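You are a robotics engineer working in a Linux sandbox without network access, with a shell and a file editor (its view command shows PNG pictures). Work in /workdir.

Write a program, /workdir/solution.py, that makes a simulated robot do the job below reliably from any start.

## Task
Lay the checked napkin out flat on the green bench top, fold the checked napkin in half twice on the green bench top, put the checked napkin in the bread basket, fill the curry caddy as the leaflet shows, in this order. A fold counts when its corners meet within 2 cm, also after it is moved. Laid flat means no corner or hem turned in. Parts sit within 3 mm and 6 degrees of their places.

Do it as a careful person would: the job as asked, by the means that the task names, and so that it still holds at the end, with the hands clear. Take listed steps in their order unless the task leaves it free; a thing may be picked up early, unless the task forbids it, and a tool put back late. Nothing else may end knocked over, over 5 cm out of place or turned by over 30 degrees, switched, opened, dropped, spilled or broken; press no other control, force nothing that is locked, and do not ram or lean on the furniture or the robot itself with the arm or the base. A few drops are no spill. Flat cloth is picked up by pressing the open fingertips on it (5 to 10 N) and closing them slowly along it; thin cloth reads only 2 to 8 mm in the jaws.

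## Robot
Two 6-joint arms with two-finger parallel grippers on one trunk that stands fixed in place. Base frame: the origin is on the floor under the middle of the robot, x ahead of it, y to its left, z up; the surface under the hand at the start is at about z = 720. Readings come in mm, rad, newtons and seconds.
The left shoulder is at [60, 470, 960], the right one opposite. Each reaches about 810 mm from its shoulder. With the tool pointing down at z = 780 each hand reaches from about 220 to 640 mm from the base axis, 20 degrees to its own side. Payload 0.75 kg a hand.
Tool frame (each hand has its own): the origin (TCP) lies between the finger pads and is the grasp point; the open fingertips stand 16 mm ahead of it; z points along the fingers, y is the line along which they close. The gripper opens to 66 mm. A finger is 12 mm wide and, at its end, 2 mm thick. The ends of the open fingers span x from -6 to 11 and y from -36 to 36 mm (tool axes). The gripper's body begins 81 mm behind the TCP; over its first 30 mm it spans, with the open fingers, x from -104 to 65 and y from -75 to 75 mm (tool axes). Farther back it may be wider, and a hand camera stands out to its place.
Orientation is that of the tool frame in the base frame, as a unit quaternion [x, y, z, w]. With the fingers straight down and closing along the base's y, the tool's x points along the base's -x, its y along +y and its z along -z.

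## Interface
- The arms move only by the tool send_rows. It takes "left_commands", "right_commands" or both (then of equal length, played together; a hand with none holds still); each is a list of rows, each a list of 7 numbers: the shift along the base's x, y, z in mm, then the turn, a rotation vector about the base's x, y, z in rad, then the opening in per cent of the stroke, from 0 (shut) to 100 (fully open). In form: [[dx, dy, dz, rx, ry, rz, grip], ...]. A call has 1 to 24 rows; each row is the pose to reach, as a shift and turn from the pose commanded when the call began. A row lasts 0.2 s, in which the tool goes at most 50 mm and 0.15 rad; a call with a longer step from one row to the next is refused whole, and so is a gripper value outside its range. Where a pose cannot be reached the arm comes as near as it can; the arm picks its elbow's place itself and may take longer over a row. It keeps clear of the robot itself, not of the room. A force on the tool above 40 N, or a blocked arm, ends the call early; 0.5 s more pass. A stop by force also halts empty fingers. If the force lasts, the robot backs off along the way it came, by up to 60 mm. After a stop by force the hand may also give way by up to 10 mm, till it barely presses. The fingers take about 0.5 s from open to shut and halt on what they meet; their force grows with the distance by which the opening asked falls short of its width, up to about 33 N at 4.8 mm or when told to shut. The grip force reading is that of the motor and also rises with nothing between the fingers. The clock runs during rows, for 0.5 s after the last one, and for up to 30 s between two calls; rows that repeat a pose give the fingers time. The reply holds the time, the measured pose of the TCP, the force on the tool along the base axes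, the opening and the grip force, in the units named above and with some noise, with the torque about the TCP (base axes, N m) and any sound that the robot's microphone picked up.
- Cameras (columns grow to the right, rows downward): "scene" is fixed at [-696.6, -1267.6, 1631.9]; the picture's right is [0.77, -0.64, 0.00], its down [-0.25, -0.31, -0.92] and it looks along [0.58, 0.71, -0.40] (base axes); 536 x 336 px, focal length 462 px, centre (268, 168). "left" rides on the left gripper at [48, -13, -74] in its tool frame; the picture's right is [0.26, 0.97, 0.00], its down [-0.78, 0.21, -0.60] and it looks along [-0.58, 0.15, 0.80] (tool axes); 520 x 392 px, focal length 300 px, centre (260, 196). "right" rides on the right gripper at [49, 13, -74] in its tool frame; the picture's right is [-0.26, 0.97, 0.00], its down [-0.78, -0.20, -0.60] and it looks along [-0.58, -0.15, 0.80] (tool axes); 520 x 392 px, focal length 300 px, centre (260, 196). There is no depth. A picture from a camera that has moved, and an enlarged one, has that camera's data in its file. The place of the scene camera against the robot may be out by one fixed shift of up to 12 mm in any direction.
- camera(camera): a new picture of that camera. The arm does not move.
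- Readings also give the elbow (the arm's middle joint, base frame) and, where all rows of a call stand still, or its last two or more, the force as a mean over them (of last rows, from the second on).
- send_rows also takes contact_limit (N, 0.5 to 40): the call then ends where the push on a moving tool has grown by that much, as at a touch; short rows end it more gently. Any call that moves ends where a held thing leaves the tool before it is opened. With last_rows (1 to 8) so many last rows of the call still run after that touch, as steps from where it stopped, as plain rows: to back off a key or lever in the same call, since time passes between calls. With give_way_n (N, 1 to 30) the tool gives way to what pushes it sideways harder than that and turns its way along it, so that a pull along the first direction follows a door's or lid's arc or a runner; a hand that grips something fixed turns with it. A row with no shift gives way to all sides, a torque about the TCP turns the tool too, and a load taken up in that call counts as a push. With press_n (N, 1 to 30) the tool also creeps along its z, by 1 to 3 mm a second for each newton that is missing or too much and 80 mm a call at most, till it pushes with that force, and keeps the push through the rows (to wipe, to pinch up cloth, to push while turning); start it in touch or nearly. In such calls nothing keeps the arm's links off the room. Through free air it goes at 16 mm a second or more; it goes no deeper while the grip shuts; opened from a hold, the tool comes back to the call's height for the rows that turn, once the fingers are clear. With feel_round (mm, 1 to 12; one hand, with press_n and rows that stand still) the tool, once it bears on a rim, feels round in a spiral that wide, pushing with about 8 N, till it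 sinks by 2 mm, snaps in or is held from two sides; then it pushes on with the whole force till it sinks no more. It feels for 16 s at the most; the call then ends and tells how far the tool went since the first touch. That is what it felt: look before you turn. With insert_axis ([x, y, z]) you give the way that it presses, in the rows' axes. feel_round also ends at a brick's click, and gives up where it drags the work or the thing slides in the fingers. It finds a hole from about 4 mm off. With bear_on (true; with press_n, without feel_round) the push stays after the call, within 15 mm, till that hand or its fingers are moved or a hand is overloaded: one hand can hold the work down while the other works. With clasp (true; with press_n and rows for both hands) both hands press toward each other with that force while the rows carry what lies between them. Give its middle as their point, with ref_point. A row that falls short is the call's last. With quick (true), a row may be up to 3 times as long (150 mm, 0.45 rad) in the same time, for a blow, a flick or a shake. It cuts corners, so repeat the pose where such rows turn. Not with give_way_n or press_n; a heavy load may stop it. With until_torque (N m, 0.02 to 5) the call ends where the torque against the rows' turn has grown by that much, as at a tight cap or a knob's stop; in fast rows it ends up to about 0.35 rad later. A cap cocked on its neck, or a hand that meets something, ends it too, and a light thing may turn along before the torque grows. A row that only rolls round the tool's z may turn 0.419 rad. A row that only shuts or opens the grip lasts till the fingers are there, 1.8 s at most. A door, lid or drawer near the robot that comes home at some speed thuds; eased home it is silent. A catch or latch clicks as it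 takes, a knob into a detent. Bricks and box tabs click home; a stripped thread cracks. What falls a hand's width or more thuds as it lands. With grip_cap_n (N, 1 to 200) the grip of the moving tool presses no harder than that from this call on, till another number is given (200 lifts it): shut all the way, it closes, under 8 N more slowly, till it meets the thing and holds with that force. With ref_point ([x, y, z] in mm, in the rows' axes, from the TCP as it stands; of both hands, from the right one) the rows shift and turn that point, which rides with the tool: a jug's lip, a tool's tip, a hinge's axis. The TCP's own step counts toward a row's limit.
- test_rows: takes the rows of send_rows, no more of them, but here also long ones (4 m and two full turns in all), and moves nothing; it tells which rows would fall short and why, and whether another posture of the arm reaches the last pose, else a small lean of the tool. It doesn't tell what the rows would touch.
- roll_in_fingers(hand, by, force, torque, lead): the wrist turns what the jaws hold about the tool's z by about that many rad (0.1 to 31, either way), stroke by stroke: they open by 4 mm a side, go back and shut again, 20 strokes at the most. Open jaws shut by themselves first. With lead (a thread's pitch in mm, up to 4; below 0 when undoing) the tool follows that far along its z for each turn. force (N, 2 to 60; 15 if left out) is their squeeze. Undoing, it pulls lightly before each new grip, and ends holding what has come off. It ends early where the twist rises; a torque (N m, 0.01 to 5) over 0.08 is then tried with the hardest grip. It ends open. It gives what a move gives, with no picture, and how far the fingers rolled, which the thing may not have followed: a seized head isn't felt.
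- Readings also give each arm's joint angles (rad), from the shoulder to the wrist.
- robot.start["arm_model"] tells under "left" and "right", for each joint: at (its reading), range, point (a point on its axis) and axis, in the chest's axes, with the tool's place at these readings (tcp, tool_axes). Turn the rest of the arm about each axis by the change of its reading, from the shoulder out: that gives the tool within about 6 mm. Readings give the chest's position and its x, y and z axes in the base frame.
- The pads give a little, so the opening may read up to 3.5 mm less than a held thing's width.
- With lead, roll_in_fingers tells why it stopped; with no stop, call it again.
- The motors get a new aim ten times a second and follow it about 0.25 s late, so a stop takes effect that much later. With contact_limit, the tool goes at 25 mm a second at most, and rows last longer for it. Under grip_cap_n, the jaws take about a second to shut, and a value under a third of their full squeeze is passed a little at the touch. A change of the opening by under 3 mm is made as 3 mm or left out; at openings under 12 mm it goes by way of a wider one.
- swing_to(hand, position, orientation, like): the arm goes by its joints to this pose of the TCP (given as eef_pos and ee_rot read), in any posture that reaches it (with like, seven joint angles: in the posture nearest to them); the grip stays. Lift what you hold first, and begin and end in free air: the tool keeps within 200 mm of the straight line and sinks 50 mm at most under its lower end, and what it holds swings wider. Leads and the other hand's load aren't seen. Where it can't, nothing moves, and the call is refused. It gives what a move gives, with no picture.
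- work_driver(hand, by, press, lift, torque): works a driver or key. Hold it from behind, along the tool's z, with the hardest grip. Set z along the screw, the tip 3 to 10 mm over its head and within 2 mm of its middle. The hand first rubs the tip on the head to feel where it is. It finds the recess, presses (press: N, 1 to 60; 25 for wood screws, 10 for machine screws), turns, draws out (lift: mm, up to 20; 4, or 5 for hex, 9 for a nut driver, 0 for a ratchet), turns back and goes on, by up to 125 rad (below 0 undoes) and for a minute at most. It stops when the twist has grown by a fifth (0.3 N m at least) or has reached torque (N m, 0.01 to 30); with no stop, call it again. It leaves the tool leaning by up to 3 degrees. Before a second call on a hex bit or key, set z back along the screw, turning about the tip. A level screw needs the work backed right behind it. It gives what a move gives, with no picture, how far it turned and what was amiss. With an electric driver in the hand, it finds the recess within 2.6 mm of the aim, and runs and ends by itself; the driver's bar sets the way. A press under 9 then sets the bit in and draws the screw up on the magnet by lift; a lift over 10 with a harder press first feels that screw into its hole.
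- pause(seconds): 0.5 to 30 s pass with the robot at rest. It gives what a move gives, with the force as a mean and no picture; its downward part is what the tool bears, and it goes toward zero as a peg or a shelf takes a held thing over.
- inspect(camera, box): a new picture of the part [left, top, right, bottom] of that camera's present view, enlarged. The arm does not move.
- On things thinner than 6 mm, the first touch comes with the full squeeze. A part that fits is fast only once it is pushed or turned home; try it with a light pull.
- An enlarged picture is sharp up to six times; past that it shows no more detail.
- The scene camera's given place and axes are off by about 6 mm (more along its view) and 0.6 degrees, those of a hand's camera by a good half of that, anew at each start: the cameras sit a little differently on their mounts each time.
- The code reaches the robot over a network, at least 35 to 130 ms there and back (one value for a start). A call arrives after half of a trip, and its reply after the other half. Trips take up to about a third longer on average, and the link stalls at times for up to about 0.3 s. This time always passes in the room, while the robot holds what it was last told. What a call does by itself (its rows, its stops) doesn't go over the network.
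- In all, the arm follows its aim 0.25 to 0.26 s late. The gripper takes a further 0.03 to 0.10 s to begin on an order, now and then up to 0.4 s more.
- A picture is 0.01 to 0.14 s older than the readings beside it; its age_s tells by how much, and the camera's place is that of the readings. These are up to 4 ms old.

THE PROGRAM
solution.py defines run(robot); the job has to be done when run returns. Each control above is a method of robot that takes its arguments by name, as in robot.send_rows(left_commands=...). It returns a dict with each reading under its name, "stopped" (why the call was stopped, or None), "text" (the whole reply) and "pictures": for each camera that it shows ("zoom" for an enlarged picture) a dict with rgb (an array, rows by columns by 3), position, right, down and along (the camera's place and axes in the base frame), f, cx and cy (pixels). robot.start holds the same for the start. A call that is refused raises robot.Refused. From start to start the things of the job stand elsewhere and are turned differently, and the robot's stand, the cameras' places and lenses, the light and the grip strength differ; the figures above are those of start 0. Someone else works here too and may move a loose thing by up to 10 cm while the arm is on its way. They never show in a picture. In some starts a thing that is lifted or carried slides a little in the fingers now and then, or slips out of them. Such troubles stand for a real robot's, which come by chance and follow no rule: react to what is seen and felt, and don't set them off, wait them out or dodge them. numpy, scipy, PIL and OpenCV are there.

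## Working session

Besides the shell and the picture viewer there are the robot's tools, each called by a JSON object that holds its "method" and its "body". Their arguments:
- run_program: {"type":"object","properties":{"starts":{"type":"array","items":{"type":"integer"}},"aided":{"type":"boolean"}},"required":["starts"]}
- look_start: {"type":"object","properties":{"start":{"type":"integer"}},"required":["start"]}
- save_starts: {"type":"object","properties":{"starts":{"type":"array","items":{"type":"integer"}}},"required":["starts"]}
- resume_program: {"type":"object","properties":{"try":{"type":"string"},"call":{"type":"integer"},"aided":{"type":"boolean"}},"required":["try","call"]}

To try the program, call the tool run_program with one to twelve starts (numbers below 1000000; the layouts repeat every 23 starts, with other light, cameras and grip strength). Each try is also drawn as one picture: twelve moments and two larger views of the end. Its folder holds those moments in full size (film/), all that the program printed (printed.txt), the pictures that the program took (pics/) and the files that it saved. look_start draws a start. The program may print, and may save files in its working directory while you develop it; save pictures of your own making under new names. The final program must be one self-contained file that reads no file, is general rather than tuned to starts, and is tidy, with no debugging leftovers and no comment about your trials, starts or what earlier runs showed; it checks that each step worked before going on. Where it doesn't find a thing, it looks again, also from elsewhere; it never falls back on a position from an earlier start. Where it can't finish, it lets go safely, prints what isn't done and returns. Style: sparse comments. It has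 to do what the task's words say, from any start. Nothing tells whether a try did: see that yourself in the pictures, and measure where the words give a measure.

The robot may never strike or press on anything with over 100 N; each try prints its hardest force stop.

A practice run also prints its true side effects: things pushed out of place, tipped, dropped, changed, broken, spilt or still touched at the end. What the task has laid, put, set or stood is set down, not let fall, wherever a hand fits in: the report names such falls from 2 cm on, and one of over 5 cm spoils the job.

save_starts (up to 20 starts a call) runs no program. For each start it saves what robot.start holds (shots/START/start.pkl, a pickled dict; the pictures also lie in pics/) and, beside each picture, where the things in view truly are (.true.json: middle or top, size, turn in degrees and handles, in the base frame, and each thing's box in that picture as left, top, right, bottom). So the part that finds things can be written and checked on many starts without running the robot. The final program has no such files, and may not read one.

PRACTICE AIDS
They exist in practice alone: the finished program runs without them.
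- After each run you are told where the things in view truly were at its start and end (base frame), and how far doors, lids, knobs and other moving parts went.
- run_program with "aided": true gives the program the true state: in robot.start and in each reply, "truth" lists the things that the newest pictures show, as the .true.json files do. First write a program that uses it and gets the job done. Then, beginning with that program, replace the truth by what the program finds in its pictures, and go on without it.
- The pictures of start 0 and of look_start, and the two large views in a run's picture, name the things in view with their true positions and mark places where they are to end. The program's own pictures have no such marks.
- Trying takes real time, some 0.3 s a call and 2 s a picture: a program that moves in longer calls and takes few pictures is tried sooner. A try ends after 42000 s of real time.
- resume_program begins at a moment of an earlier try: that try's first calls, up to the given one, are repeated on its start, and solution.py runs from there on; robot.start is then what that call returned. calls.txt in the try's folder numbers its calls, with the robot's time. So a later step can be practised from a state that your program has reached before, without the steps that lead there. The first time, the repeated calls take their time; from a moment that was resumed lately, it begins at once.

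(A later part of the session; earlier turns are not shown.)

```bash
cd /workdir && cat src/d_bench.py src/e_cloth.py src/g_basket.py src/z_main.py
```

```text
# ---------------------------------------------------------------- the bench and what stands on it

CELL = 4.0
MAP = np.dstack(np.meshgrid(np.arange(120, 820, CELL), np.arange(-640, 820, CELL), indexing="ij"))
LOOSE = [(kind, colour) for kind in ("pot", "lid") for colour in COLOURS]
CADDY_HALF = (110.0, 38.0)
NAPKIN = 330.0
# middle and turn of the napkin after each fold, where both hands can work close together
HALF_PLACE, QUARTER_PLACE = vec(395, 60, 0.6), vec(385, 110, 0)


def disc(cells):
    return cv2.getStructuringElement(cv2.MORPH_ELLIPSE, (cells, cells))


def opened(mask, cells):
    return cv2.morphologyEx(mask.astype(np.uint8), cv2.MORPH_OPEN, disc(cells)) > 0


def largest(mask, weight=None):
    count, label = cv2.connectedComponents(mask.astype(np.uint8), connectivity=4)
    size = np.bincount(label.ravel(), (mask if weight is None else mask & weight).ravel(), count)
    return (label == size.argmax()) & mask


def filled_hull(mask):
    out = np.zeros(mask.shape, np.uint8)
    if mask.any():
        cv2.fillConvexPoly(out, cv2.convexHull(np.argwhere(mask)[:, ::-1].astype(np.int32)), 1)
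    return out > 0


def distance_to(mask):
    return CELL * (ndimage.distance_transform_edt(~mask) - ndimage.distance_transform_edt(mask))


def on_map(field, xy):
    return sample(field, (np.asarray(xy)[..., 1::-1] - MAP[0, 0, ::-1]) / CELL, 999.0)


class Bench:
    """The bench top as a map, with the places of the things on it."""

    def __init__(self, views, parts, basket):
        self.parts, self.basket = parts, basket
        free = np.zeros(MAP.shape[:2], bool)
        for v in views:
            uv = v.pixels(MAP)
            seen = (sample(v.free, uv) > 0.99) & (np.linalg.norm(MAP - v.p[:2], axis=2) < 1.3 * (v.p[2] - BENCH))
            free |= seen & (sample(v.mask("bench"), uv) > 0.9)
        top = filled_hull(largest(opened(free, 5)))
        self.front = float(np.median(MAP[top.argmax(0), 0, 0][top.any(0)])) + 8
        self.to_wall = distance_to(~top[len(top) // 2][None].repeat(len(top), 0))
        known = self.to_parts(MAP) < 12
        known |= self.to_caddy(MAP) < 12
        known |= box_distance(MAP, basket, BASKET / 2) < 15
        holes = opened(top & ~free & ~known, 7)
        # the leaflet is the large thing at the back
        back = largest(holes, MAP[..., 0] > 700)
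        self.to_leaflet = distance_to(filled_hull(back & (MAP[..., 0] > 560)))
        self.work = self.work_place()
        self.cloth = None

    def note(self, view):
        """Takes over the places of the pots and lids in a picture, and tells which they are."""
        found = {}
        for key, (xy, *_) in find_parts(view).items():
            raised = view.onto(view.pixels(xy, ROUND[key[0]][1]), SEATED[key[0]])
            if key in LOOSE and on_map(self.to_leaflet, xy) > 0:
                found[key] = raised if self.to_caddy(raised) < -8 else xy
        self.parts.update(found)
        return found

    def note_caddy(self, view):
        """Follows the caddy, with what stands in it, to where the picture shows its board."""
        last = self.caddy()
        wood = opened(sample(view.mask("wood"), view.pixels(MAP, 12)) > 0.5, 2) & (self.to_leaflet > 5)
        board = largest(cv2.dilate(wood.astype(np.uint8), disc(5)) > 0, wood & (self.to_caddy(MAP) < 110)) & wood
        if board.sum() < 150:
            return False
        centre, size, turn = cv2.minAreaRect(MAP[board].astype(np.float32))
        if abs(max(size) - 2 * CADDY_HALF[0]) > 20 or abs(min(size) - 2 * CADDY_HALF[1]) > 15:
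            return False
        turn = wrap(math.radians(turn + 90 * (size[1] > size[0])) - last[2], math.pi)
        self.parts.update({k: centre + rz(turn)[:2, :2] @ (xy - last[:2])
                           for k, xy in self.parts.items() if self.to_caddy(xy) < 0})
        return True

    def caddy(self):
        rings = np.array([self.parts["ring", c] for c in COLOURS])
        return np.r_[rings.mean(0), angle(rings[2] - rings[0])]

    def to_caddy(self, xy):
        return box_distance(xy, self.caddy(), CADDY_HALF)

    def to_work(self, xy):
        """How far xy is from where the napkin will lie, open or folded."""
        return np.min([box_distance(xy, np.r_[self.work, 0], NAPKIN / 2), box_distance(xy, HALF_PLACE, (NAPKIN / 4, NAPKIN / 2)) + 12,
                       box_distance(xy, QUARTER_PLACE, NAPKIN / 4) + 12], 0)

    def to_parts(self, xy, but=None):
        others = [self.parts[k] for k in LOOSE if k in self.parts and k != but] + [vec(9999, 0)]
        return np.linalg.norm(np.asarray(xy)[..., None, :] - np.array(others), axis=-1).min(-1) - 25

    def headroom(self, h, tip, r):
        """How far the hand and forearm stay from the walls and the leaflet, which slopes back."""
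        balls = hand_balls(h, tip, r)
        height = balls[:, 2] - BENCH - balls[:, 3] / 2
        leaflet = on_map(self.to_leaflet, balls[:, :2] - np.outer(np.minimum(0.33 * height, 80), (1, 0)))
        return float((np.minimum(np.maximum(leaflet, height - 260), on_map(self.to_wall, balls)) - balls[:, 3]).min())

    def work_place(self):
        """Where the open napkin has most room, near the middle between the arms."""
        rim = np.array([p for u in np.linspace(-1, 1, 17) for p in ((u, 1), (1, u))]) * NAPKIN / 2
        places = [vec(x, y) for x in np.arange(395, 460, 5.0) for y in np.arange(-60, 70, 5.0)]
        return max(places, key=lambda c: min(self.to_caddy(c + rim).min(), 40)
                   + min(on_map(self.to_leaflet, c + rim).min(), 18)
                   + 3 * min(c[0] - NAPKIN / 2 - self.front, 4) - 0.1 * abs(c[1] - 20) - 0.1 * c[0])


# ---------------------------------------------------------------- seeing the napkin

FINE = 2.0
GRID = np.dstack(np.meshgrid(np.arange(120, 740, FINE), np.arange(-500, 440, FINE), indexing="ij"))
CHECK = 35.0
PINCH = 60.0
HEM_INSET = 41.0


def on_grid(field, xy, outside=0.0):
    return sample(field, (np.asarray(xy)[..., ::-1] - GRID[0, 0, ::-1]) / FINE, outside)


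class Cloth:
    """The napkin's outline and weave as seen from above; earlier views count first."""

    def __init__(self, views, bench, height=2.0):
        cover, self.dye = np.zeros((2, *GRID.shape[:2]), np.float32)
        self.unseen = np.ones(GRID.shape[:2], bool)
        for v in views:
            uv = v.pixels(GRID, height)
            new = self.unseen & (sample(v.free, uv) > 0.99)
            cover[new] = sample(v.mask("napkin"), uv)[new]
            self.dye[new] = 1 - np.exp(-sample(v.a, uv)[new])
            self.unseen &= ~new
        mask = (cover > 0.5) & (on_map(bench.to_leaflet, GRID) > 6) & (bench.to_caddy(GRID) > 4)
        mask &= GRID[..., 0] > bench.front - 8
        for key in set(LOOSE) & set(bench.parts):
            for xy in (bench.parts[key], views[0].onto(views[0].pixels(bench.parts[key], ROUND[key[0]][1]), height)):
                mask &= np.linalg.norm(GRID - xy, axis=2) > 27
        mask = cv2.morphologyEx(mask.astype(np.uint8), cv2.MORPH_CLOSE, disc(3))
        self.mask = ndimage.binary_fill_holes(largest(opened(mask, 3), self.dye > 0.55))
        self.points = GRID[self.mask]
        self.area = len(self.points) * FINE ** 2 / NAPKIN ** 2
        self.found = self.area > 0.06
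        if not self.found:
            return
        self.middle = self.points.mean(0)
        self.depth = FINE * (ndimage.distance_transform_edt(self.mask) - ndimage.distance_transform_edt(~self.mask))
        line = max(cv2.findContours(self.mask.astype(np.uint8), cv2.RETR_EXTERNAL, cv2.CHAIN_APPROX_NONE)[0], key=len)
        self.outline = GRID[line[:, 0, 1], line[:, 0, 0]]
        hidden = on_grid(cv2.dilate((self.unseen & (GRID[..., 0] > bench.front + 8)).astype(np.uint8), disc(5)), self.outline) > 0
        self.hidden = self.outline[hidden].mean(0) if hidden.sum() > 3 else None

    def distance(self, xy):
        return -on_grid(self.depth, xy, -999.0)

    def hem_likeness(self, edge, inward):
        """How much the weave inside each edge point looks like flat cloth that ends in a hem there."""
        deep, along = [g.ravel() for g in np.meshgrid(np.arange(3, 72, 3.0), np.arange(-18, 19, 3.0))]
        across = inward[:, ::-1] * vec(-1, 1)
        xy = edge[:, None] + deep[:, None] * inward[:, None] + along[:, None] * across[:, None]
        dye = on_grid(self.dye, xy)
        dye -= dye.mean(1, keepdims=True)
        rows, columns = [dye @ np.exp(2j * math.pi * u / CHECK) / len(u) for u in (deep, along)]
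        flat = np.clip(4 * abs(rows) * abs(columns) / (dye.var(1) + 1e-6) / 0.8, 0, 1)
        # a hem runs along the middle of a stripe
        return flat, flat * np.cos(np.angle(rows)) ** 4

    def holds(self):
        """Places to pinch just inside the outline: edge point, inward direction, flatness and hem likeness."""
        line = ndimage.gaussian_filter1d(self.outline, 1.0, axis=0, mode="wrap")
        along = np.roll(line, -7, 0) - np.roll(line, 7, 0)
        inward = along[:, ::-1] * vec(-1, 1) / (np.linalg.norm(along, axis=1, keepdims=True) + 1e-9)
        inward *= np.sign((self.distance(line - 5 * inward) - self.distance(line + 5 * inward)).sum())
        edge, inward = (line - inward * FINE / 2)[::2], inward[::2]
        tips = [edge + inward * (HEM_INSET + k * PINCH / 2) for k in (-1, 0, 1)]
        fits = (self.distance(tips[0]) < -7) & (self.distance(tips[1]) < -14) & (self.distance(tips[2]) < -12)
        edge, inward = edge[fits], inward[fits]
        return (edge, inward, *self.hem_likeness(edge, inward))

    def weave_shift(self, view, xy, facing):
        """How far the checks round xy lie, in a close picture, from where they were seen from above."""
        axes = rz(facing)[:2, :2]
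        local = np.dstack(np.meshgrid(*[np.arange(-44, 45, 2.0)] * 2)).reshape(-1, 2)
        points = xy + local @ axes.T
        uv = view.pixels(points, 2)
        keep = (sample(view.free, uv) > 0.99) & (self.distance(points) < -8)
        if keep.sum() < 250:
            return np.zeros(2)
        phase = local[keep] * 2 * math.pi / CHECK
        dyes = np.c_[1 - np.exp(-sample(view.a, uv)), on_grid(self.dye, points)][keep]
        fit = np.linalg.lstsq(np.c_[np.cos(phase), np.sin(phase), np.ones(len(phase))], dyes, rcond=None)[0]
        waves = fit[:2] + 1j * fit[2:4]
        return axes @ np.angle(waves[:, 0] / waves[:, 1]) * CHECK / (2 * math.pi)

    def box(self):
        """Corners of the smallest rectangle round the napkin."""
        (x, y), (a, b), turn = cv2.minAreaRect(self.outline.astype(np.float32))
        return cv2.boxPoints(((x, y), (a + FINE, b + FINE), turn)).astype(float)

    def sides(self):
        box = self.box()
        return sorted([box[1] - box[0], box[2] - box[1]], key=norm)

    def turn(self):
        return angle(self.sides()[1])

    def is_flat(self):
        return bool(self.area > 0.92 and norm(self.sides()[0]) > NAPKIN - 16 and (self.distance(self.box()) < 15).all())

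    def is_folded(self, length):
        """Whether the layers lie on each other as a rectangle that long and half a napkin wide."""
        wide, long = map(norm, self.sides())
        return bool(NAPKIN / 2 - 22 < wide < NAPKIN / 2 + 10 and length - 22 < long < length + 14
                    and (self.distance(self.box()) < 20).all())

    def corners(self):
        """The outline's farthest point toward each corner of its box."""
        box = self.box()
        outward = [unit(unit(box[i] - box[i - 1]) + unit(box[i] - box[i - 3])) for i in range(4)]
        return np.array([self.outline[np.argmax(self.outline @ d)] + d * FINE for d in outward])


# ---------------------------------------------------------------- the basket

BASKET_WALL = 108.0


class Basket:
    """Slides the basket with the right hand, to make room for the napkin and back again."""

    def __init__(self, rig, bench):
        self.rig, self.bench = rig, bench
        self.moved = np.zeros(3)

    def find(self):
        rig, last = self.rig, self.bench.basket
        rig.rise(HANDS, 125)
        edges = []
        for shift in ((0, 0), (0, -110), (0, 110), (100, 0), (-100, 0)):
            rig.swing({"right": viewpoint("right", last[:2] + shift, 430)})
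            view = rig.look("right")
            edges.append((view, basket_edge(view)))
            pose = fit_basket(edges)
            if pose is not None:
                self.bench.basket = np.r_[pose[:2], last[2] + wrap(pose[2] - last[2], math.pi / 2)]
                return self.bench.basket
        raise Failed("the basket was not found")

    def wall_grip(self, start, goal, cloth):
        """A function from the basket's pose to the hand's, for the handiest place on its wall."""
        def grip(side, along, flip, lean):
            def pose(at, height):
                out = heading(at[2] + side)
                xy = at[:2] + out * BASKET_WALL + perp(out) * along
                return above(xy, height), tool(at[2] + side + flip, lean)
            return pose

        options = []
        for side, along, flip, lean in itertools.product(
                np.arange(4) * math.pi / 2, (0, -45, 45), (math.pi / 2, -math.pi / 2), (0, 0.25, -0.25)):
            pose = grip(side, along, flip, lean)
            ends = [pose(at, z) for at in (start, goal) for z in (12, 100)]
            turn = max(abs(joints_at("right", *p)[5]) for p in ends)
            if turn < 2.2 and all(can_reach("right", *p) and self.bench.headroom("right", *p) > 10 for p in ends):
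                room = min(float(cloth.distance(ends[0][0][:2])), 45)
                options.append((room - 0.15 * abs(along) - 30 * abs(lean) - 3 * turn, len(options), pose))
        if not options:
            raise Failed("the basket is out of reach")
        return max(options)[2]

    def slide(self, goal, cloth):
        rig = self.rig
        for _ in range(4):
            start = self.find()
            if norm((goal - start)[:2]) < 15 and abs(goal[2] - start[2]) < 0.14:
                return
            pose = self.wall_grip(start, goal, cloth)
            rig.swing({"right": (*pose(start, 100), 50)})
            rig.go("right", pose(start, 48))
            if rig.go("right", pose(start, 25), pose(start, 13), step=12):
                rig.set_grip({"right": 0}, grip_cap_n=15)
                if rig.opening("right") > 2:
                    rig.go("right", *[pose(start + (goal - start) * t, 15) for t in (0.25, 0.5, 0.75, 1, 1)], step=20)
                    self.moved += goal - start
                rig.set_grip({"right": 30})
        raise Failed("the basket could not be slid to its place")

    def make_room(self, work, cloth):
        start = self.bench.basket
        edge = work[1] - NAPKIN / 2
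        if start[1] + BASKET / 2 * (abs(math.cos(start[2])) + abs(math.sin(start[2]))) - 8 > edge - 35:
            self.place = self.find()
            x, y, yaw = self.place
            self.slide(vec(x, min(y, edge - 50 - BASKET / 2), yaw - wrap(yaw, math.pi / 2)), cloth)

    def put_back(self, cloth):
        if self.moved.any():
            self.slide(self.place, cloth)
            self.moved[:] = 0


# ---------------------------------------------------------------- the job

# fingertips and attitude of each hand for the first look round
SURVEY = ((((300, 450, 1085), 0, -0.35), ((300, -220, 1085), 0.5, -0.15)),
          (((400, 480, 1005), 0.9, -0.3), ((335, 25, 1065), 1.2, 0.45)),
          (((300, 330, 1045), -0.5, -0.25), ((280, -40, 965), 0.6, 0.1)),
          (((280, 440, 1135), -0.2, -0.2), ((276, -138, 1195), 1.73, 0.2, 0.06)),
          (((275, 190, 1190), -0.09, 0.31, -1.93), ((350, -300, 1085), 0.9, -0.3)),
          (((388, 75, 1230), 1.24, 0.92, -1.62), ((330, -330, 985), 0.2, -0.3)))


def survey(rig):
    """Looks over the bench with both hands and fits the arms to the pictures."""
    views = [rig.look(h) for h in HANDS]
    for shift in ((0, 0, 0), (30, 50, -40), (20, -50, -60)):
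        for stop in SURVEY:
            rig.swing({h: (vec(*s[0]) + shift, tool(*s[1:]), STROKE) for h, s in zip(HANDS, stop)})
            views += [rig.look(h) for h in HANDS]
        parts, basket = calibrate(rig.arms, views)
        if basket is not None and all(("ring", c) in parts for c in COLOURS):
            return Bench(views, parts, basket)
    raise Failed("the basket or the caddy was not found")


def run(robot):
    rig = Rig(robot)
```

{"method": "resume_program", "body": {"try": "031_start8", "call": 126, "aided": true}}

```text
start 8: the program ran to its end; ended at 295 s after 87 calls; force stops 0; side effects: none; picture: runs/032_start8/film.png
truly, at the start (base frame, mm): checked napkin middle [462.0, 57.0, 739.0], its own corners [[354.0, 78.0, 721.0], [396.0, -33.0, 725.0], [544.0, -14.0, 721.0], [531.0, 199.0, 721.0]], 28% lying open; green bench top top [590.0, 63.0, 720.0], turned -90.0 degrees; roti basket top [385.0, -232.0, 724.0], turned -89.0 degrees; curry caddy middle [571.0, 323.0, 732.0], turned 23.0 degrees; yellow dhal pot middle [394.0, 492.0, 741.0], turned 61.0 degrees; red curry pot middle [409.0, 266.0, 741.0], turned -93.0 degrees; red pot lid middle [306.0, 451.0, 732.0], turned 118.0 degrees; green chutney pot middle [590.0, 476.0, 741.0], turned -163.0 degrees; green pot lid middle [320.0, 309.0, 732.0], turned 76.0 degrees; bread basket middle [385.0, -232.0, 737.0], turned -89.0 degrees
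truly, at the end (base frame, mm): checked napkin middle [394.0, -293.0, 732.0], its own corners [[317.0, -208.0, 725.0], [373.0, -204.0, 733.0], [297.0, -222.0, 725.0], [328.0, -224.0, 727.0]], 24% lying open; green bench top top [590.0, 63.0, 720.0], turned -90.0 degrees; roti basket top [385.0, -306.0, 724.0], turned -91.0 degrees; curry caddy middle [571.0, 323.0, 732.0], turned 23.0 degrees; yellow dhal pot middle [394.0, 492.0, 741.0], turned 61.0 degrees; yellow pot lid middle [477.0, 385.0, 732.0], turned -75.0 degrees; red curry pot middle [404.0, 343.0, 741.0], turned -83.0 degrees; red pot lid middle [306.0, 451.0, 732.0], turned 118.0 degrees; green chutney pot middle [590.0, 476.0, 741.0], turned -163.0 degrees; green pot lid middle [320.0, 309.0, 732.0], turned 76.0 degrees; bread basket middle [385.0, -306.0, 737.0], turned -91.0 degrees
```

```bash
cd /workdir; cat runs/032_start8/log.txt | cut -c1-240; cat tools/sh.py
```

```text
 look #0-6 t=175 () -> Cloth(1.01)
NAP look #6 [[241, -148, 2], [574, -148, 4], [579, 177, 1], [245, 187, 1]] 0.99 top 8.0 sides [333, 325, 334, 335] diag 468 469
     seen [[245, -145], [577, -149], [583, 175], [251, 189]] box [338.5 340.5] gaps [ 6.2  6.3 12.   7.2]
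   weave_shift #10-10 t=182 (_ [289.6 143.7] -0.01) -> [-0.7 -1.1]
   weave_shift #11-11 t=182 (_ [ 287.6 -100.3] -0.01) -> [-2.5 -5.3]
    touch l [290.5 143.4   2.5] F[ 1.  -0.2  8.2] o60.1 r [ 283.9 -103.1    1.2] F[2.  3.2 9.9] o60.1
     spots {left:([289.6 143.7] -0.01) right:([ 287.6 -100.3] -0.01)} leans {left:-0.00 right:-0.00} floor {left:1.64 right:0.06}
    up l [287.  142.8  40.2] F[ 1.2 -2.7 -2.7] o1.7 r [ 280.1 -107.2   35.6] F[ 0.5 -0.9 -2.4] o1.8
NAP up #18 [[261, -147, 38], [537, -158, 4], [555, 174, 1], [269, 186, 28]] 0.83 top 65.0 sides [278, 332, 287, 333] diag 436 436
   ! call 21 t=200.5 first_fold.stretch ["stopped in row 4 (right hand): the force on the tool changed by as much as was asked; the commanded pose now lies on the row's line, as far along as the tool got"]
     gap 244
NAP hang #23 [[393, -142, 333], [417, -155, 64], [417, 175, 44], [405, 189, 317]] 0.07 top 361.0 sides [270, 330, 273, 331] diag 429 427
    flung l [411.4 143.1  67.7] F[ 0.4 -1.5  1.9] o1.5 r [ 411.6 -105.    73.2] F[0.4 1.5 2.4] o1.8
NAP flung #28 [[401, -145, 59], [247, -158, -73], [277, 173, -68], [400, 183, 44]] 0.54 top 91.0 sides [203, 332, 166, 328] diag 364 391
    over l [450.5 143.1 101.4] F[-6.8  4.   0.7] o1.5 r [ 448.8 -101.7  102. ] F[-5.9 -3.6  0. ] o1.8
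NAP over #32 [[428, -141, 98], [276, -160, 1], [257, 174, 1], [430, 185, 83]] 0.59 top 122.0 sides [181, 334, 191, 326] diag 371 386
NAP over #33 [[428, -141, 98], [276, -160, 1], [257, 174, 1], [430, 185, 83]] 0.59 top 122.0 sides [181, 334, 191, 326] diag 371 386
NAP pre #36 [[391, -147, 73], [275, -160, 1], [257, 174, 1], [368, 176, 56]] 0.57 top 94.0 sides [137, 334, 123, 324] diag 355 352
NAP low #39 [[314, -152, 2], [263, -156, 1], [258, 174, 1], [292, 175, 3]] 0.51 top 29.0 sides [51, 330, 34, 327] diag 330 332
    touch l [318.8 136.7   5.7] F[0.1 0.4 1.3] o1.5 r [ 331.1 -111.4    6.8] F[-0.3  0.1  9.5] o1.8
 first_fold #6-42 t=221 (Cloth(1.01)) -> None
 look #42-46 t=225 () -> Cloth(0.50)
NAP look #46 [[265, -153, 2], [234, -158, -1], [229, 171, -1], [252, 167, 2]] 0.52 top 25.0 sides [31, 329, 23, 320] diag 326 325
     seen [[245, -157], [399, -165], [407, 179], [247, 173]] box [166. 346.] gaps [ 7.7 10.3  5.9  9.5]
BASE 46
   weave_shift #50-50 t=232 (_ [324.5   7.5] -1.57) -> [-1.9 -1.1]
    touch r [323.2   5.8   1.4] F[ 2.9  6.9 12. ] o60.1
     spots {right:([324.5   7.5] -1.57)} leans {right:-0.00} floor {right:0.42}
    up r [321.6  -0.5  33.7] F[ 0.   0.4 -2.4] o2.0
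NAP up #56 [[245, -129, 2], [223, -135, -10], [220, 133, -7], [241, 126, 2]] 0.44 top 55.0 sides [25, 268, 23, 255] diag 263 261
NAP hang2 #59 [[319, -139, 57], [330, -96, 35], [271, -102, 66], [296, -40, 92]] 0.12 top 217.0 sides [49, 66, 71, 107] diag 61 86
    flung r [395.8 -81.9  53.2] F[ 3.8  3.1 -2.8] o2.0
NAP flung #63 [[332, 30, 1], [358, 63, 3], [285, 34, 1], [326, 51, 2]] 0.23 top 74.0 sides [42, 78, 44, 21] diag 47 34
 second_fold #47-66 t=259 (Cloth(0.50)) -> None
 look #66-69 t=261 ([390. -50.]) -> Cloth(0.26)
NAP look #69 [[333, -3, 1], [364, 25, 3], [287, 4, 1], [328, 13, 1]] 0.24 top 52.0 sides [41, 79, 41, 16] diag 46 38
     seen [[293, 3], [327, -137], [475, -153], [469, 21]] box [181.3 185.1] gaps [17.5 38.7  8.8 11.4]
BASE 69
    touch r [ 395.  -114.2    2. ] F[ 4.1  3.5 13.6] o59.8
     spots {right:([ 393.6 -115.1] -1.52)} leans {right:-0.00} floor {right:1.00}
    up r [ 389.5 -119.1   35.3] F[-0.3 -0.1 -2. ] o2.4
NAP up #77 [[339, -14, 1], [373, 9, 3], [298, -5, 1], [334, -11, 2]] 0.22 top 68.0 sides [41, 76, 36, 5] diag 41 43
NAP pre #79 [[334, -125, 1], [378, -123, 4], [303, -144, 1], [338, -151, 4]] 0.19 top 91.0 sides [44, 77, 35, 26] diag 36 48
NAP low #81 [[318, -200, 18], [375, -200, 22], [296, -215, 5], [328, -222, 7]] 0.21 top 54.0 sides [57, 82, 32, 26] diag 29 54
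    touch r [ 391.5 -325.2   10.6] F[-0.6 -0.6  8.1] o2.2
 stow #70-84 t=292 (Cloth(0.26)) -> None
 find #84-87 t=294 () -> [ 391.1 -306.2   -0. ]
NAP end #87 [[317, -208, 5], [373, -204, 13], [297, -222, 5], [328, -224, 7]] 0.24 top 40.0 sides [56, 78, 31, 19] diag 24 49
END t=294 real 1661
# sh.py run 'starts' 'regex on "cam tag"' cols w
import sys,re; sys.path.insert(0,'/workdir/tools')
from dev import *
ims=[];lab=[]
for s in sys.argv[2].split(','):
    d=glob.glob(f'/workdir/runs/{sys.argv[1]}_*start{s}')+glob.glob(f'/workdir/runs/{sys.argv[1]}_*start{s}_*')
    for p in load(d[0]+'/log.pkl'):
        name=f"{p['cam']} {p['tag']}"
        if re.search(sys.argv[3],name):
            ims.append(cv2.resize(bgr(p),(520,392)) if p['cam']!='scene' else bgr(p)); lab.append(f"{s} {name} #{p['n']}")
print(len(ims)); mont(ims,'/workdir/view/a.png',int(sys.argv[4]),int(sys.argv[5]),lab)
```

```bash
cd /workdir && python3 tools/sh.py 032 8 'hang|flung|over|pre|low' 4 400
```

```text
15
```

View /workdir/view/a.png

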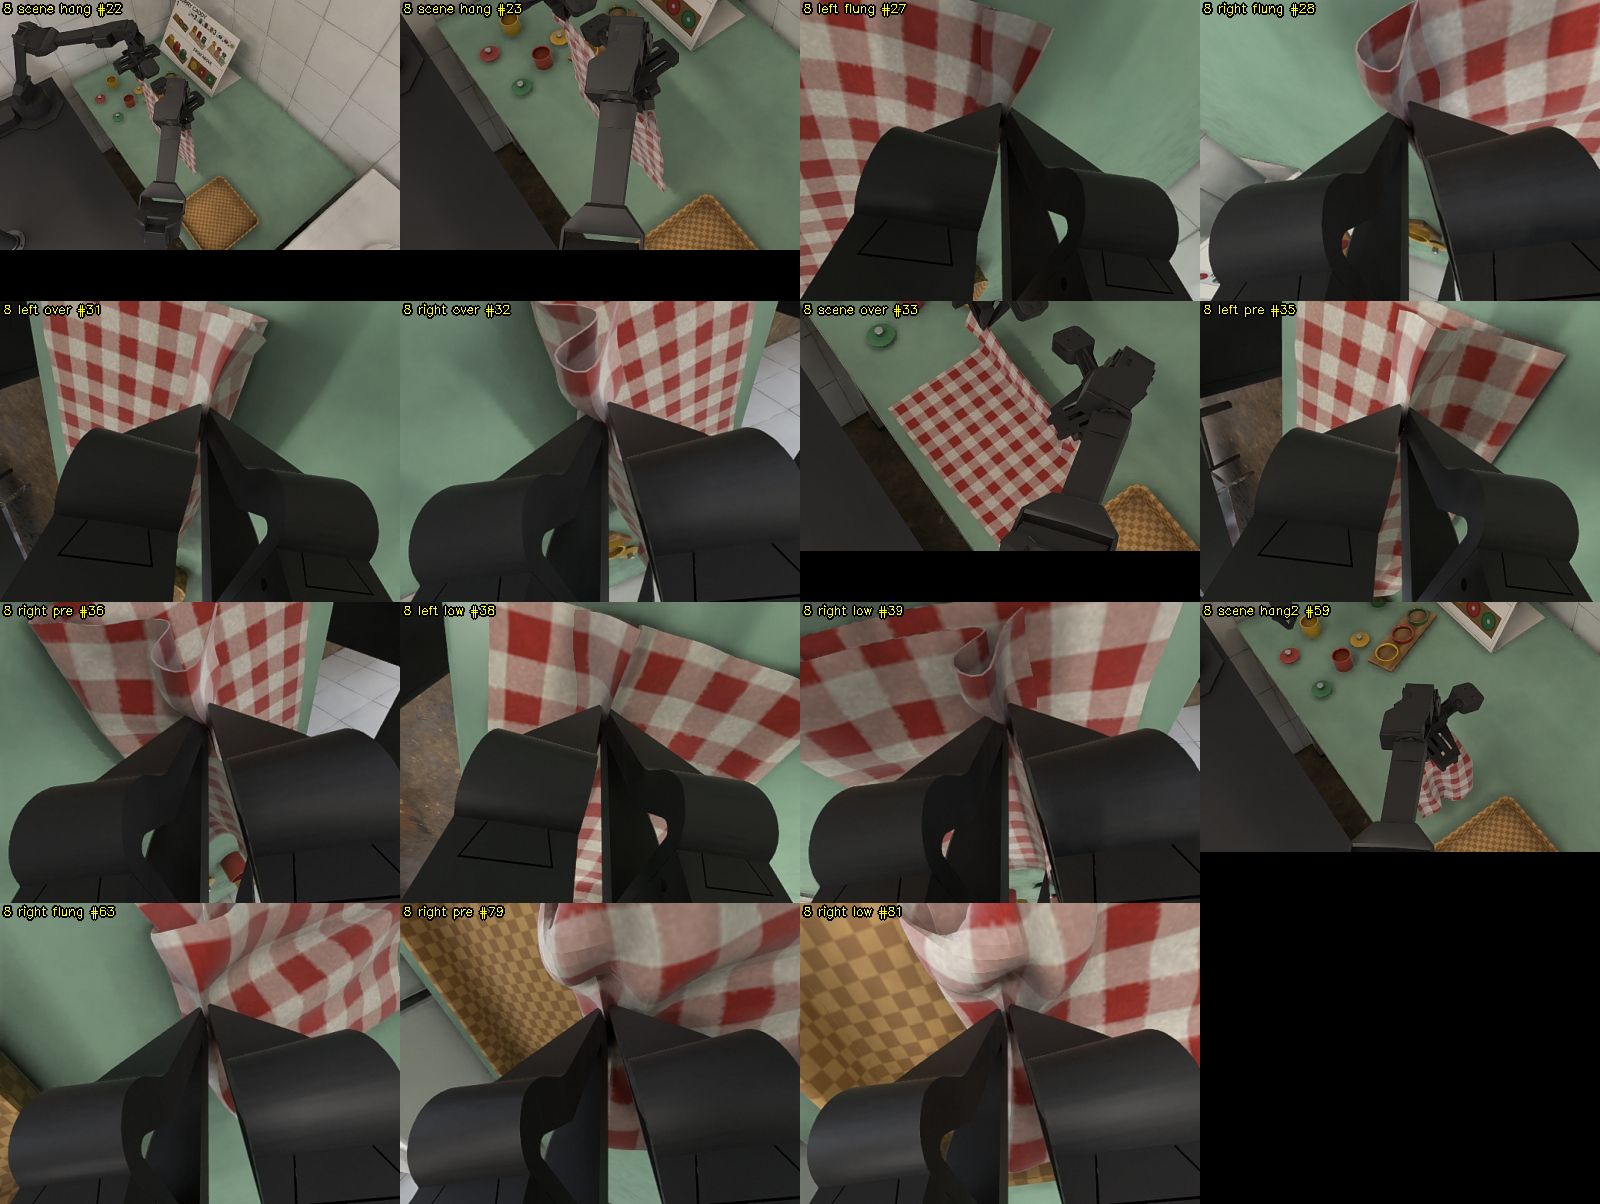

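```bash
cd /workdir && sed -n '/def first_fold/,$p' src_030/h_napkin.py; sed -n '/def lay_fold/,/^# ---/p' src_030/h_napkin.py; cat exp/t8.py
```

```text
    def first_fold(self, cloth):
        hold = Hold(self.rig, side_by_side(cloth.corners().mean(0), wrap(cloth.turn(), math.pi / 2), 240))
        hold.pinch(cloth)
        self.fold(hold, HALF_PLACE)

    def second_fold(self, cloth):
        facing = wrap(cloth.turn(), math.pi)
        hold = Hold(self.rig, side_by_side(cloth.corners().mean(0), facing, NARROW), ["left"])
        hold.pinch(cloth, press=14, rows=6)
        self.fold(hold, QUARTER_PLACE)

    def stow(self, cloth):
        """Takes the folded napkin near its second fold and lays it in the basket."""
        facing = wrap(cloth.turn(), math.pi / 2)
        ahead, middle = heading(facing), cloth.corners().mean(0)
        spot = middle + ahead * (((cloth.outline - middle) @ ahead).min() + HEM_INSET)
        hold = Hold(self.rig, side_by_side(spot, facing, NARROW), ["left"])
        hold.pinch(press=18, toward=1, rows=6)
        hold.carry((hold.middle + 25 * ahead, 85, facing), (hold.middle + 70 * ahead, 130, facing),
                   (hold.middle + 70 * ahead, 165, facing), step=22)
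        centre, facing = self.bench.basket[:2], wrap(self.bench.basket[2], math.pi / 2)
        ahead = heading(facing)
        end, rim = centre - 20 * ahead, centre + (BASKET_WALL - 4) * ahead
        # the loose end is drawn in over the far rim, so that it cannot fold under
        hold.carry((rim + 40 * ahead, 160, facing), step=24)
        hold.carry(*[(rim - d * ahead, z, facing, tilt) for d, z, tilt in ((-40, 120, 0), (0, 92, 0), (50, 68, -0.15))], step=16)
        hold.lay_edge(end, facing, -1, floor=6, draw=4, tilt=0.3)
    def lay_fold(self, end, facing):
        """Lays down the halves that hang from the jaws, drawing their fold toward the robot, and lets go."""
        rig, ahead = self.rig, heading(facing)
        self.carry((end + ahead * 152, 162, facing, 0.1), step=26)
        self.carry(*[(end + ahead * d, z, facing, tilt) for d, z, tilt in
                     ((146, 146, 0.15), (115, 120, 0.2), (70, 78, 0.3), (22, 32, 0.35), (0, 12, 0.4))], step=20)
        rig.set_grip({h: 22 for h in self.hands})
        away = self.poses(end - ahead * 12, 38, facing, 0.3), self.poses(end, 105, facing)
        rig.move({h: [p[h] for p in away] for h in self.hands}, step=22)


# ---------------------------------------------------------------- the napkin's part of the job
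_le=Hold.lay_edge
def le(self,end,facing,way,**k):
    if not k: print('     VARIANT',{'v':0},'way',way)
    _le(self,end,facing,way,**k)
Hold.lay_edge=le
_fl=Hold.fling
def fl(self,end,facing,way,path):
    _fl(self,end,facing,way,path); show('flung'); snap('flung'); napkin_truth('flung')
    if path is FOLD_FLING: scene('flung',vec(400,80,740),170)
Hold.fling=fl
_press=Rig.press
def press(self,hands,force):
    if force==6: snap('low',hands)
    _press(self,hands,force)
Rig.press=press
def body(rig):
    G['bench']=bench=survey(rig); print('survey t=%.0f'%G['spy'].t,len(bench.parts),bench.front,bench.work,bench.basket); save_state()
    parts=Parts(rig,bench); basket=Basket(rig,bench); nap=Napkin(rig,bench,parts,basket)
    G['limit']=430
    cloth=nap.look(); basket.make_room(nap.work,cloth); cloth=nap.make_room(cloth); save_state()
    for turn in range(12):
        if true_open()>.965 or G['spy'].t>(290 if true_open()>.93 else 380): break
        G['turn']=turn
        try: nap.unfold(cloth,turn)
        except Slipped: nap.drop()
        cloth=nap.look()
    if true_open()<.93: return
    if nap.in_the_way(cloth): cloth=nap.make_room(cloth)
    for f in (nap.first_fold,nap.second_fold):
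        print('BASE',G['spy'].n); f(cloth); cloth=nap.look()
    if not cloth.area<.32: return
    start=basket.find(); basket.slide(vec(370,-125,start[2]-wrap(start[2],math.pi/2)+.25),cloth); print('BASE3',G['spy'].n); save_state()
    nap.stow(cloth); rig.home(); basket.find(); napkin_truth('end')
```

```bash
cd /workdir && for s in 0 1 2 3 4 5 6 7 8 9 10 13; do f=runs/031_start$s/log.txt; grep -n -E "first_fold|second_fold" $f | grep -v '!' | cut -d: -f1 | while read n; do echo "== $s"; sed -n "$((n-6)),$((n+3))p" $f | grep -E "NAP (hang2|flung|look)| up l|_fold #" | cut -c1-170; done; done
```

```text
== 0
    up l [390.9  72.1  26.7] F[-1.1  1.1 -0.4] o0.0 r [ 401.7 -174.9   33.1] F[0.1 0.8 0.3] o1.6
 first_fold #288-300 t=422 (Cloth(0.97)) -> EXC
== 0
== 1
    up l [422.4 159.3  34. ] F[ 2.1 -3.4 -2.2] o2.0 r [418.  -84.4  31.5] F[-0.7 -0.4 -2.5] o1.8
NAP hang2 #271 [[319, 196, 69], [291, 158, 58], [426, -129, 51], [425, -106, 56]] 0.11 top 216.0 sides [48, 317, 23, 320] diag 342 296
NAP flung #276 [[379, 259, 1], [396, 247, 1], [586, -23, 1], [587, 4, 1]] 0.41 top 71.0 sides [20, 330, 27, 329] diag 349 309
NAP flung #277 [[379, 259, 1], [396, 247, 1], [586, -23, 1], [587, 4, 1]] 0.41 top 71.0 sides [20, 330, 27, 329] diag 349 309
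 first_fold #256-280 t=386 (Cloth(0.98)) -> None
NAP look #285 [[358, 240, 1], [379, 230, 1], [563, -44, 1], [562, -19, 1]] 0.51 top 24.0 sides [23, 330, 25, 329] diag 350 309
== 1
    up l [441.   74.3  31.7] F[ 0.1 -0.2 -2.4] o8.8 r [362.6  38.7  40.7] F[ 0.2  1.4 -2.9] o2.2
NAP hang2 #300 [[356, 171, 50], [335, 108, 19], [340, 114, 18], [363, 166, 74]] 0.09 top 219.0 sides [73, 7, 79, 25] diag 67 84
NAP flung #305 [[492, 184, 1], [441, 54, 1], [453, 55, 1], [485, 173, 2]] 0.25 top 72.0 sides [139, 12, 122, 13] diag 134 126
NAP flung #306 [[492, 184, 1], [441, 54, 1], [453, 55, 1], [485, 173, 2]] 0.25 top 72.0 sides [139, 12, 122, 13] diag 134 126
 second_fold #285-309 t=420 (Cloth(0.52)) -> None
NAP look #313 [[466, 182, 1], [421, 55, 1], [435, 56, 1], [449, 174, 1]] 0.3 top 35.0 sides [134, 14, 118, 18] diag 129 122
== 2
    up l [404.7 151.3  33.1] F[ 1.5 -1.7 -3. ] o1.8 r [402.2 -90.9  34.3] F[ 0.3  0.6 -3.1] o1.8
NAP hang2 #239 [[295, 164, 44], [443, -107, 71], [452, -100, 29], [288, 176, 48]] 0.1 top 212.0 sides [309, 43, 321, 14] diag 307 323
NAP flung #244 [[397, 252, 1], [555, -26, 15], [565, -7, 1], [399, 273, 3]] 0.43 top 73.0 sides [320, 25, 325, 21] diag 308 337
NAP flung #245 [[397, 252, 1], [555, -26, 15], [565, -7, 1], [399, 273, 3]] 0.44 top 73.0 sides [320, 25, 325, 21] diag 308 337
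 first_fold #224-248 t=335 (Cloth(1.00)) -> None
NAP look #256 [[382, 232, 1], [524, -58, 21], [571, -19, 1], [378, 251, 1]] 0.53 top 30.0 sides [323, 64, 331, 19] diag 314 342
== 2
    up l [438.8  92.8  32.1] F[-1.1 -0.5 -3. ] o10.8 r [368.6  36.   38.3] F[ 1.   2.8 -3.8] o2.1
NAP hang2 #270 [[337, 66, 16], [351, 12, 17], [372, 165, 65], [348, 144, 48]] 0.14 top 227.0 sides [55, 161, 36, 85] diag 115 135
NAP flung #275 [[484, 80, 1], [534, 7, 1], [484, 200, 1], [481, 160, 1]] 0.28 top 79.0 sides [88, 199, 40, 80] diag 120 161
NAP flung #276 [[484, 80, 1], [534, 7, 1], [484, 200, 1], [481, 160, 1]] 0.28 top 79.0 sides [88, 199, 40, 80] diag 120 161
 second_fold #256-279 t=374 (Cloth(0.54)) -> None
NAP look #283 [[452, 83, 1], [498, 9, 1], [454, 204, 1], [460, 164, 1]] 0.34 top 40.0 sides [87, 199, 40, 81] diag 121 159
== 3
    up l [406.6 163.7  32.2] F[ 1.8 -2.6 -2.9] o1.5 r [401.7 -78.5  32. ] F[-0.4  0.1 -2.8] o1.5
NAP hang2 #203 [[446, -112, 45], [300, 174, 48], [289, 177, 52], [442, -115, 50]] 0.08 top 213.0 sides [321, 12, 329, 7] diag 328 322
NAP flung #208 [[589, 3, 1], [399, 259, 2], [389, 258, 1], [569, 5, 1]] 0.41 top 76.0 sides [318, 10, 310, 20] diag 324 305
NAP flung #209 [[589, 3, 1], [399, 259, 2], [389, 258, 1], [569, 5, 1]] 0.41 top 76.0 sides [318, 10, 310, 20] diag 324 305
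 first_fold #188-212 t=292 (Cloth(1.00)) -> None
NAP look #217 [[563, -25, 1], [384, 243, 1], [373, 242, 1], [545, -19, 1]] 0.49 top 19.0 sides [322, 11, 312, 18] diag 327 307
== 3
    up l [440.4  89.5  31.1] F[ 2.8 -2.9 -3.4] o2.7 r [367.1  37.4  33.9] F[ 1.2  0.8 -2.4] o3.4
NAP hang2 #231 [[393, 169, 64], [368, 165, 53], [368, 161, 47], [379, 144, 49]] 0.08 top 226.0 sides [27, 7, 20, 32] diag 31 24
NAP flung #236 [[499, 202, 1], [499, 188, 1], [506, 185, 2], [511, 174, 1]] 0.21 top 70.0 sides [14, 7, 12, 30] diag 18 18
NAP flung #237 [[499, 202, 1], [499, 188, 1], [506, 185, 2], [511, 174, 1]] 0.21 top 70.0 sides [14, 7, 12, 30] diag 18 18
 second_fold #217-240 t=330 (Cloth(0.50)) -> None
NAP look #244 [[459, 195, 1], [459, 183, 1], [465, 179, 2], [468, 167, 1]] 0.26 top 25.0 sides [12, 7, 12, 29] diag 17 18
== 4
    up l [315.7 -23.3  27. ] F[-0.1 -0.1 -2.5] o1.8 r [ 309.6 -270.8   39.4] F[ 0.8  1.6 -4.6] o3.5
NAP hang2 #252 [[451, 166, 1], [240, 95, 23], [287, 59, 101], [243, 8, 2]] 0.25 top 213.0 sides [223, 97, 119, 261] diag 219 89
NAP flung #257 [[470, 207, 1], [326, 206, 1], [411, 166, 5], [326, 129, 1]] 0.17 top 72.0 sides [144, 94, 92, 163] diag 71 77
NAP flung #258 [[470, 207, 1], [326, 206, 1], [411, 166, 5], [326, 129, 1]] 0.17 top 72.0 sides [144, 94, 92, 163] diag 71 77
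 first_fold #237-261 t=358 (Cloth(1.29)) -> None
NAP look #266 [[467, 206, 1], [323, 204, 1], [379, 153, 28], [325, 123, 1]] 0.24 top 57.0 sides [144, 80, 67, 164] diag 106 81
== 4
    up l [358.7 221.8  40.8] F[ 0.5  0.7 -3. ] o2.4 r [351.  157.7  43.4] F[ 2.5  4.3 -2.9] o4.9
NAP hang2 #281 [[370, 200, 113], [318, 191, 16], [355, 102, 182], [368, 103, 93]] 0.14 top 240.0 sides [110, 191, 89, 99] diag 120 127
NAP flung #286 [[440, 193, 10], [426, 175, 6], [401, 77, 40], [502, 59, 42]] 0.2 top 96.0 sides [23, 106, 102, 151] diag 126 143
NAP flung #287 [[440, 193, 10], [426, 175, 6], [401, 77, 40], [502, 59, 42]] 0.2 top 96.0 sides [23, 106, 102, 151] diag 126 143
 second_fold #266-290 t=396 (Cloth(0.25)) -> None
NAP look #294 [[407, 194, 15], [401, 161, 1], [353, 75, 3], [452, 56, 14]] 0.24 top 53.0 sides [36, 98, 101, 145] diag 131 117
== 5
    up l [359.7 144.8  30. ] F[ 3.6 -2.2 -2. ] o1.7 r [372.5 -98.8  32.9] F[ 0.4  0.7 -3.2] o1.7
NAP hang2 #267 [[430, -97, 32], [295, 180, 37], [282, 193, 84], [411, -100, 67]] 0.1 top 212.0 sides [308, 50, 320, 39] diag 329 304
NAP flung #272 [[581, 25, 1], [374, 242, 1], [345, 254, 3], [558, -2, 1]] 0.43 top 72.0 sides [299, 31, 333, 35] diag 328 305
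NAP flung #273 [[581, 25, 1], [374, 242, 1], [345, 254, 3], [558, -2, 1]] 0.43 top 72.0 sides [299, 31, 333, 35] diag 328 305
 first_fold #252-276 t=389 (Cloth(0.97)) -> None
NAP look #281 [[553, -13, 1], [375, 222, 1], [337, 238, 4], [532, -33, 1]] 0.54 top 31.0 sides [294, 41, 333, 29] diag 331 299
== 5
    up l [435.2  93.4  24.6] F[ 3.8 -3.3 -2.6] o10.4 r [359.7  31.6  35.2] F[ 0.4  0.6 -2.5] o2.2
NAP hang2 #295 [[371, 196, 66], [381, 169, 68], [320, 21, 8], [343, 5, 7]] 0.15 top 224.0 sides [28, 170, 28, 201] diag 191 179
NAP flung #300 [[485, 230, 1], [470, 193, 1], [454, 12, 1], [523, 0, 1]] 0.31 top 81.0 sides [39, 181, 70, 233] diag 220 200
NAP flung #301 [[485, 230, 1], [470, 193, 1], [454, 12, 1], [523, 0, 1]] 0.31 top 81.0 sides [39, 181, 70, 233] diag 220 200
 second_fold #281-304 t=426 (Cloth(0.54)) -> None
NAP look #308 [[472, 209, 1], [455, 177, 3], [433, -10, 2], [504, -13, 1]] 0.36 top 38.0 sides [36, 188, 71, 224] diag 222 196
== 6
    up l [400.3 146.2  33.3] F[ 0.1  0.4 -3.2] o1.9 r [395.  -95.8  32.4] F[ 0.3  1.  -2.4] o1.5
NAP hang2 #188 [[440, -94, 22], [290, 190, 61], [241, 164, 116], [437, -96, 56]] 0.16 top 221.0 sides [323, 78, 331, 34] diag 339 321
NAP flung #193 [[575, 11, 1], [375, 271, 1], [282, 80, 6], [567, 15, 1]] 0.47 top 83.0 sides [328, 212, 292, 8] diag 301 320
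NAP flung #194 [[575, 11, 1], [375, 271, 1], [282, 80, 6], [567, 14, 1]] 0.47 top 83.0 sides [328, 212, 292, 8] diag 301 320
 first_fold #173-197 t=282 (Cloth(1.03)) -> None
NAP look #205 [[569, 0, 1], [355, 252, 1], [273, 35, 7], [533, -13, 1]] 0.54 top 31.0 sides [330, 232, 264, 38] diag 298 319
== 6
    up l [433.3  98.6  33.4] F[ 3.8 -3.3 -3.1] o1.9 r [363.2  39.6  36.1] F[ 0.7  0.2 -2.3] o1.9
NAP hang2 #219 [[381, 197, 86], [367, 183, 60], [348, -8, 7], [350, -7, 18]] 0.15 top 232.0 sides [32, 199, 11, 217] diag 222 195
NAP flung #224 [[475, 224, 1], [469, 173, 1], [447, -41, 1], [533, -40, 1]] 0.26 top 82.0 sides [51, 215, 86, 270] diag 266 222
NAP flung #225 [[475, 224, 1], [469, 173, 1], [447, -41, 1], [533, -40, 1]] 0.26 top 82.0 sides [51, 215, 86, 270] diag 266 222
 second_fold #205-228 t=324 (Cloth(0.56)) -> None
NAP look #232 [[445, 214, 1], [433, 161, 1], [416, -50, 1], [494, -46, 2]] 0.32 top 45.0 sides [54, 211, 78, 264] diag 265 215
== 7
    up l [395.7  59.2  32.3] F[-0.3 -0.8 -2.1] o1.6 r [ 395.1 -183.1   34.7] F[ 0.4  0.2 -2. ] o1.6
NAP hang2 #214 [[429, -133, 36], [428, -114, 54], [310, 178, 53], [276, 142, 48]] 0.1 top 214.0 sides [26, 314, 49, 314] diag 333 297
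NAP flung #219 [[560, -16, 1], [564, 13, 1], [393, 274, 7], [395, 268, 1]] 0.4 top 75.0 sides [29, 312, 8, 328] diag 334 305
NAP flung #220 [[560, -16, 1], [564, 13, 1], [393, 274, 7], [395, 268, 1]] 0.4 top 75.0 sides [29, 312, 8, 328] diag 334 305
 first_fold #199-223 t=294 (Cloth(1.02)) -> None
NAP look #228 [[537, -43, 1], [539, -19, 1], [377, 250, 6], [379, 244, 2]] 0.5 top 19.0 sides [24, 314, 7, 327] diag 333 307
== 7
    up l [445.9  79.9  34.5] F[ 0.1 -0.7 -2.4] o2.4 r [370.2  42.3  38.2] F[ 1.5  2.1 -3.4] o2.5
NAP hang2 #243 [[371, 152, 45], [376, 150, 61], [369, 182, 48], [370, 175, 46]] 0.07 top 218.0 sides [16, 35, 7, 23] diag 30 29
NAP flung #248 [[500, 190, 1], [485, 177, 7], [490, 201, 1], [494, 194, 1]] 0.21 top 73.0 sides [20, 25, 8, 7] diag 14 20
NAP flung #249 [[500, 190, 1], [485, 177, 7], [490, 201, 1], [494, 194, 1]] 0.21 top 73.0 sides [20, 25, 8, 7] diag 14 20
 second_fold #228-252 t=331 (Cloth(0.51)) -> None
NAP look #256 [[466, 187, 1], [451, 173, 6], [458, 198, 1], [461, 192, 1]] 0.26 top 18.0 sides [21, 26, 6, 7] diag 13 22
== 8
    up l [395.8  60.2  32.6] F[ 2.2 -2.4 -3. ] o1.5 r [ 396.6 -182.9   32.5] F[ 1.2  1.1 -2.6] o0.0
 first_fold #126-138 t=191 (Cloth(1.25)) -> EXC
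== 8
== 9
    up l [419.2 122.3  31.3] F[ 0.3  0.1 -2.8] o0.0 r [ 438.8 -102.2   33.6] F[ 1.4  2.4 -2.8] o1.8
 first_fold #254-267 t=376 (Cloth(0.97)) -> EXC
== 9
== 13
    up l [410.2 138.7  31.3] F[-0.2  0.3 -2.6] o9.8 r [ 418.1 -103.9   31.1] F[ 0.2  0.5 -2. ] o1.6
NAP hang2 #287 [[299, 177, 45], [292, 174, 62], [426, -114, 38], [448, -111, 38]] 0.11 top 212.0 sides [18, 318, 22, 324] diag 317 325
NAP flung #292 [[387, 266, 1], [356, 214, 0], [580, 6, 1], [595, 7, 1]] 0.42 top 76.0 sides [60, 305, 15, 332] diag 323 316
NAP flung #293 [[387, 266, 1], [356, 214, 0], [580, 6, 1], [595, 7, 1]] 0.42 top 76.0 sides [60, 305, 15, 332] diag 323 316
 first_fold #272-296 t=421 (Cloth(1.03)) -> None
NAP look #301 [[375, 249, 1], [350, 199, 0], [555, -21, 1], [561, -29, 1]] 0.51 top 18.0 sides [55, 300, 10, 334] diag 324 310
== 13
    up l [445.  101.9  28.1] F[ 0.7 -0.9  1.4] o60.0 r [364.4  41.7  27.1] F[-2.4 -6.2  1.3] o59.8
 second_fold #301-308 t=430 (Cloth(0.52)) -> EXC
== 13
```

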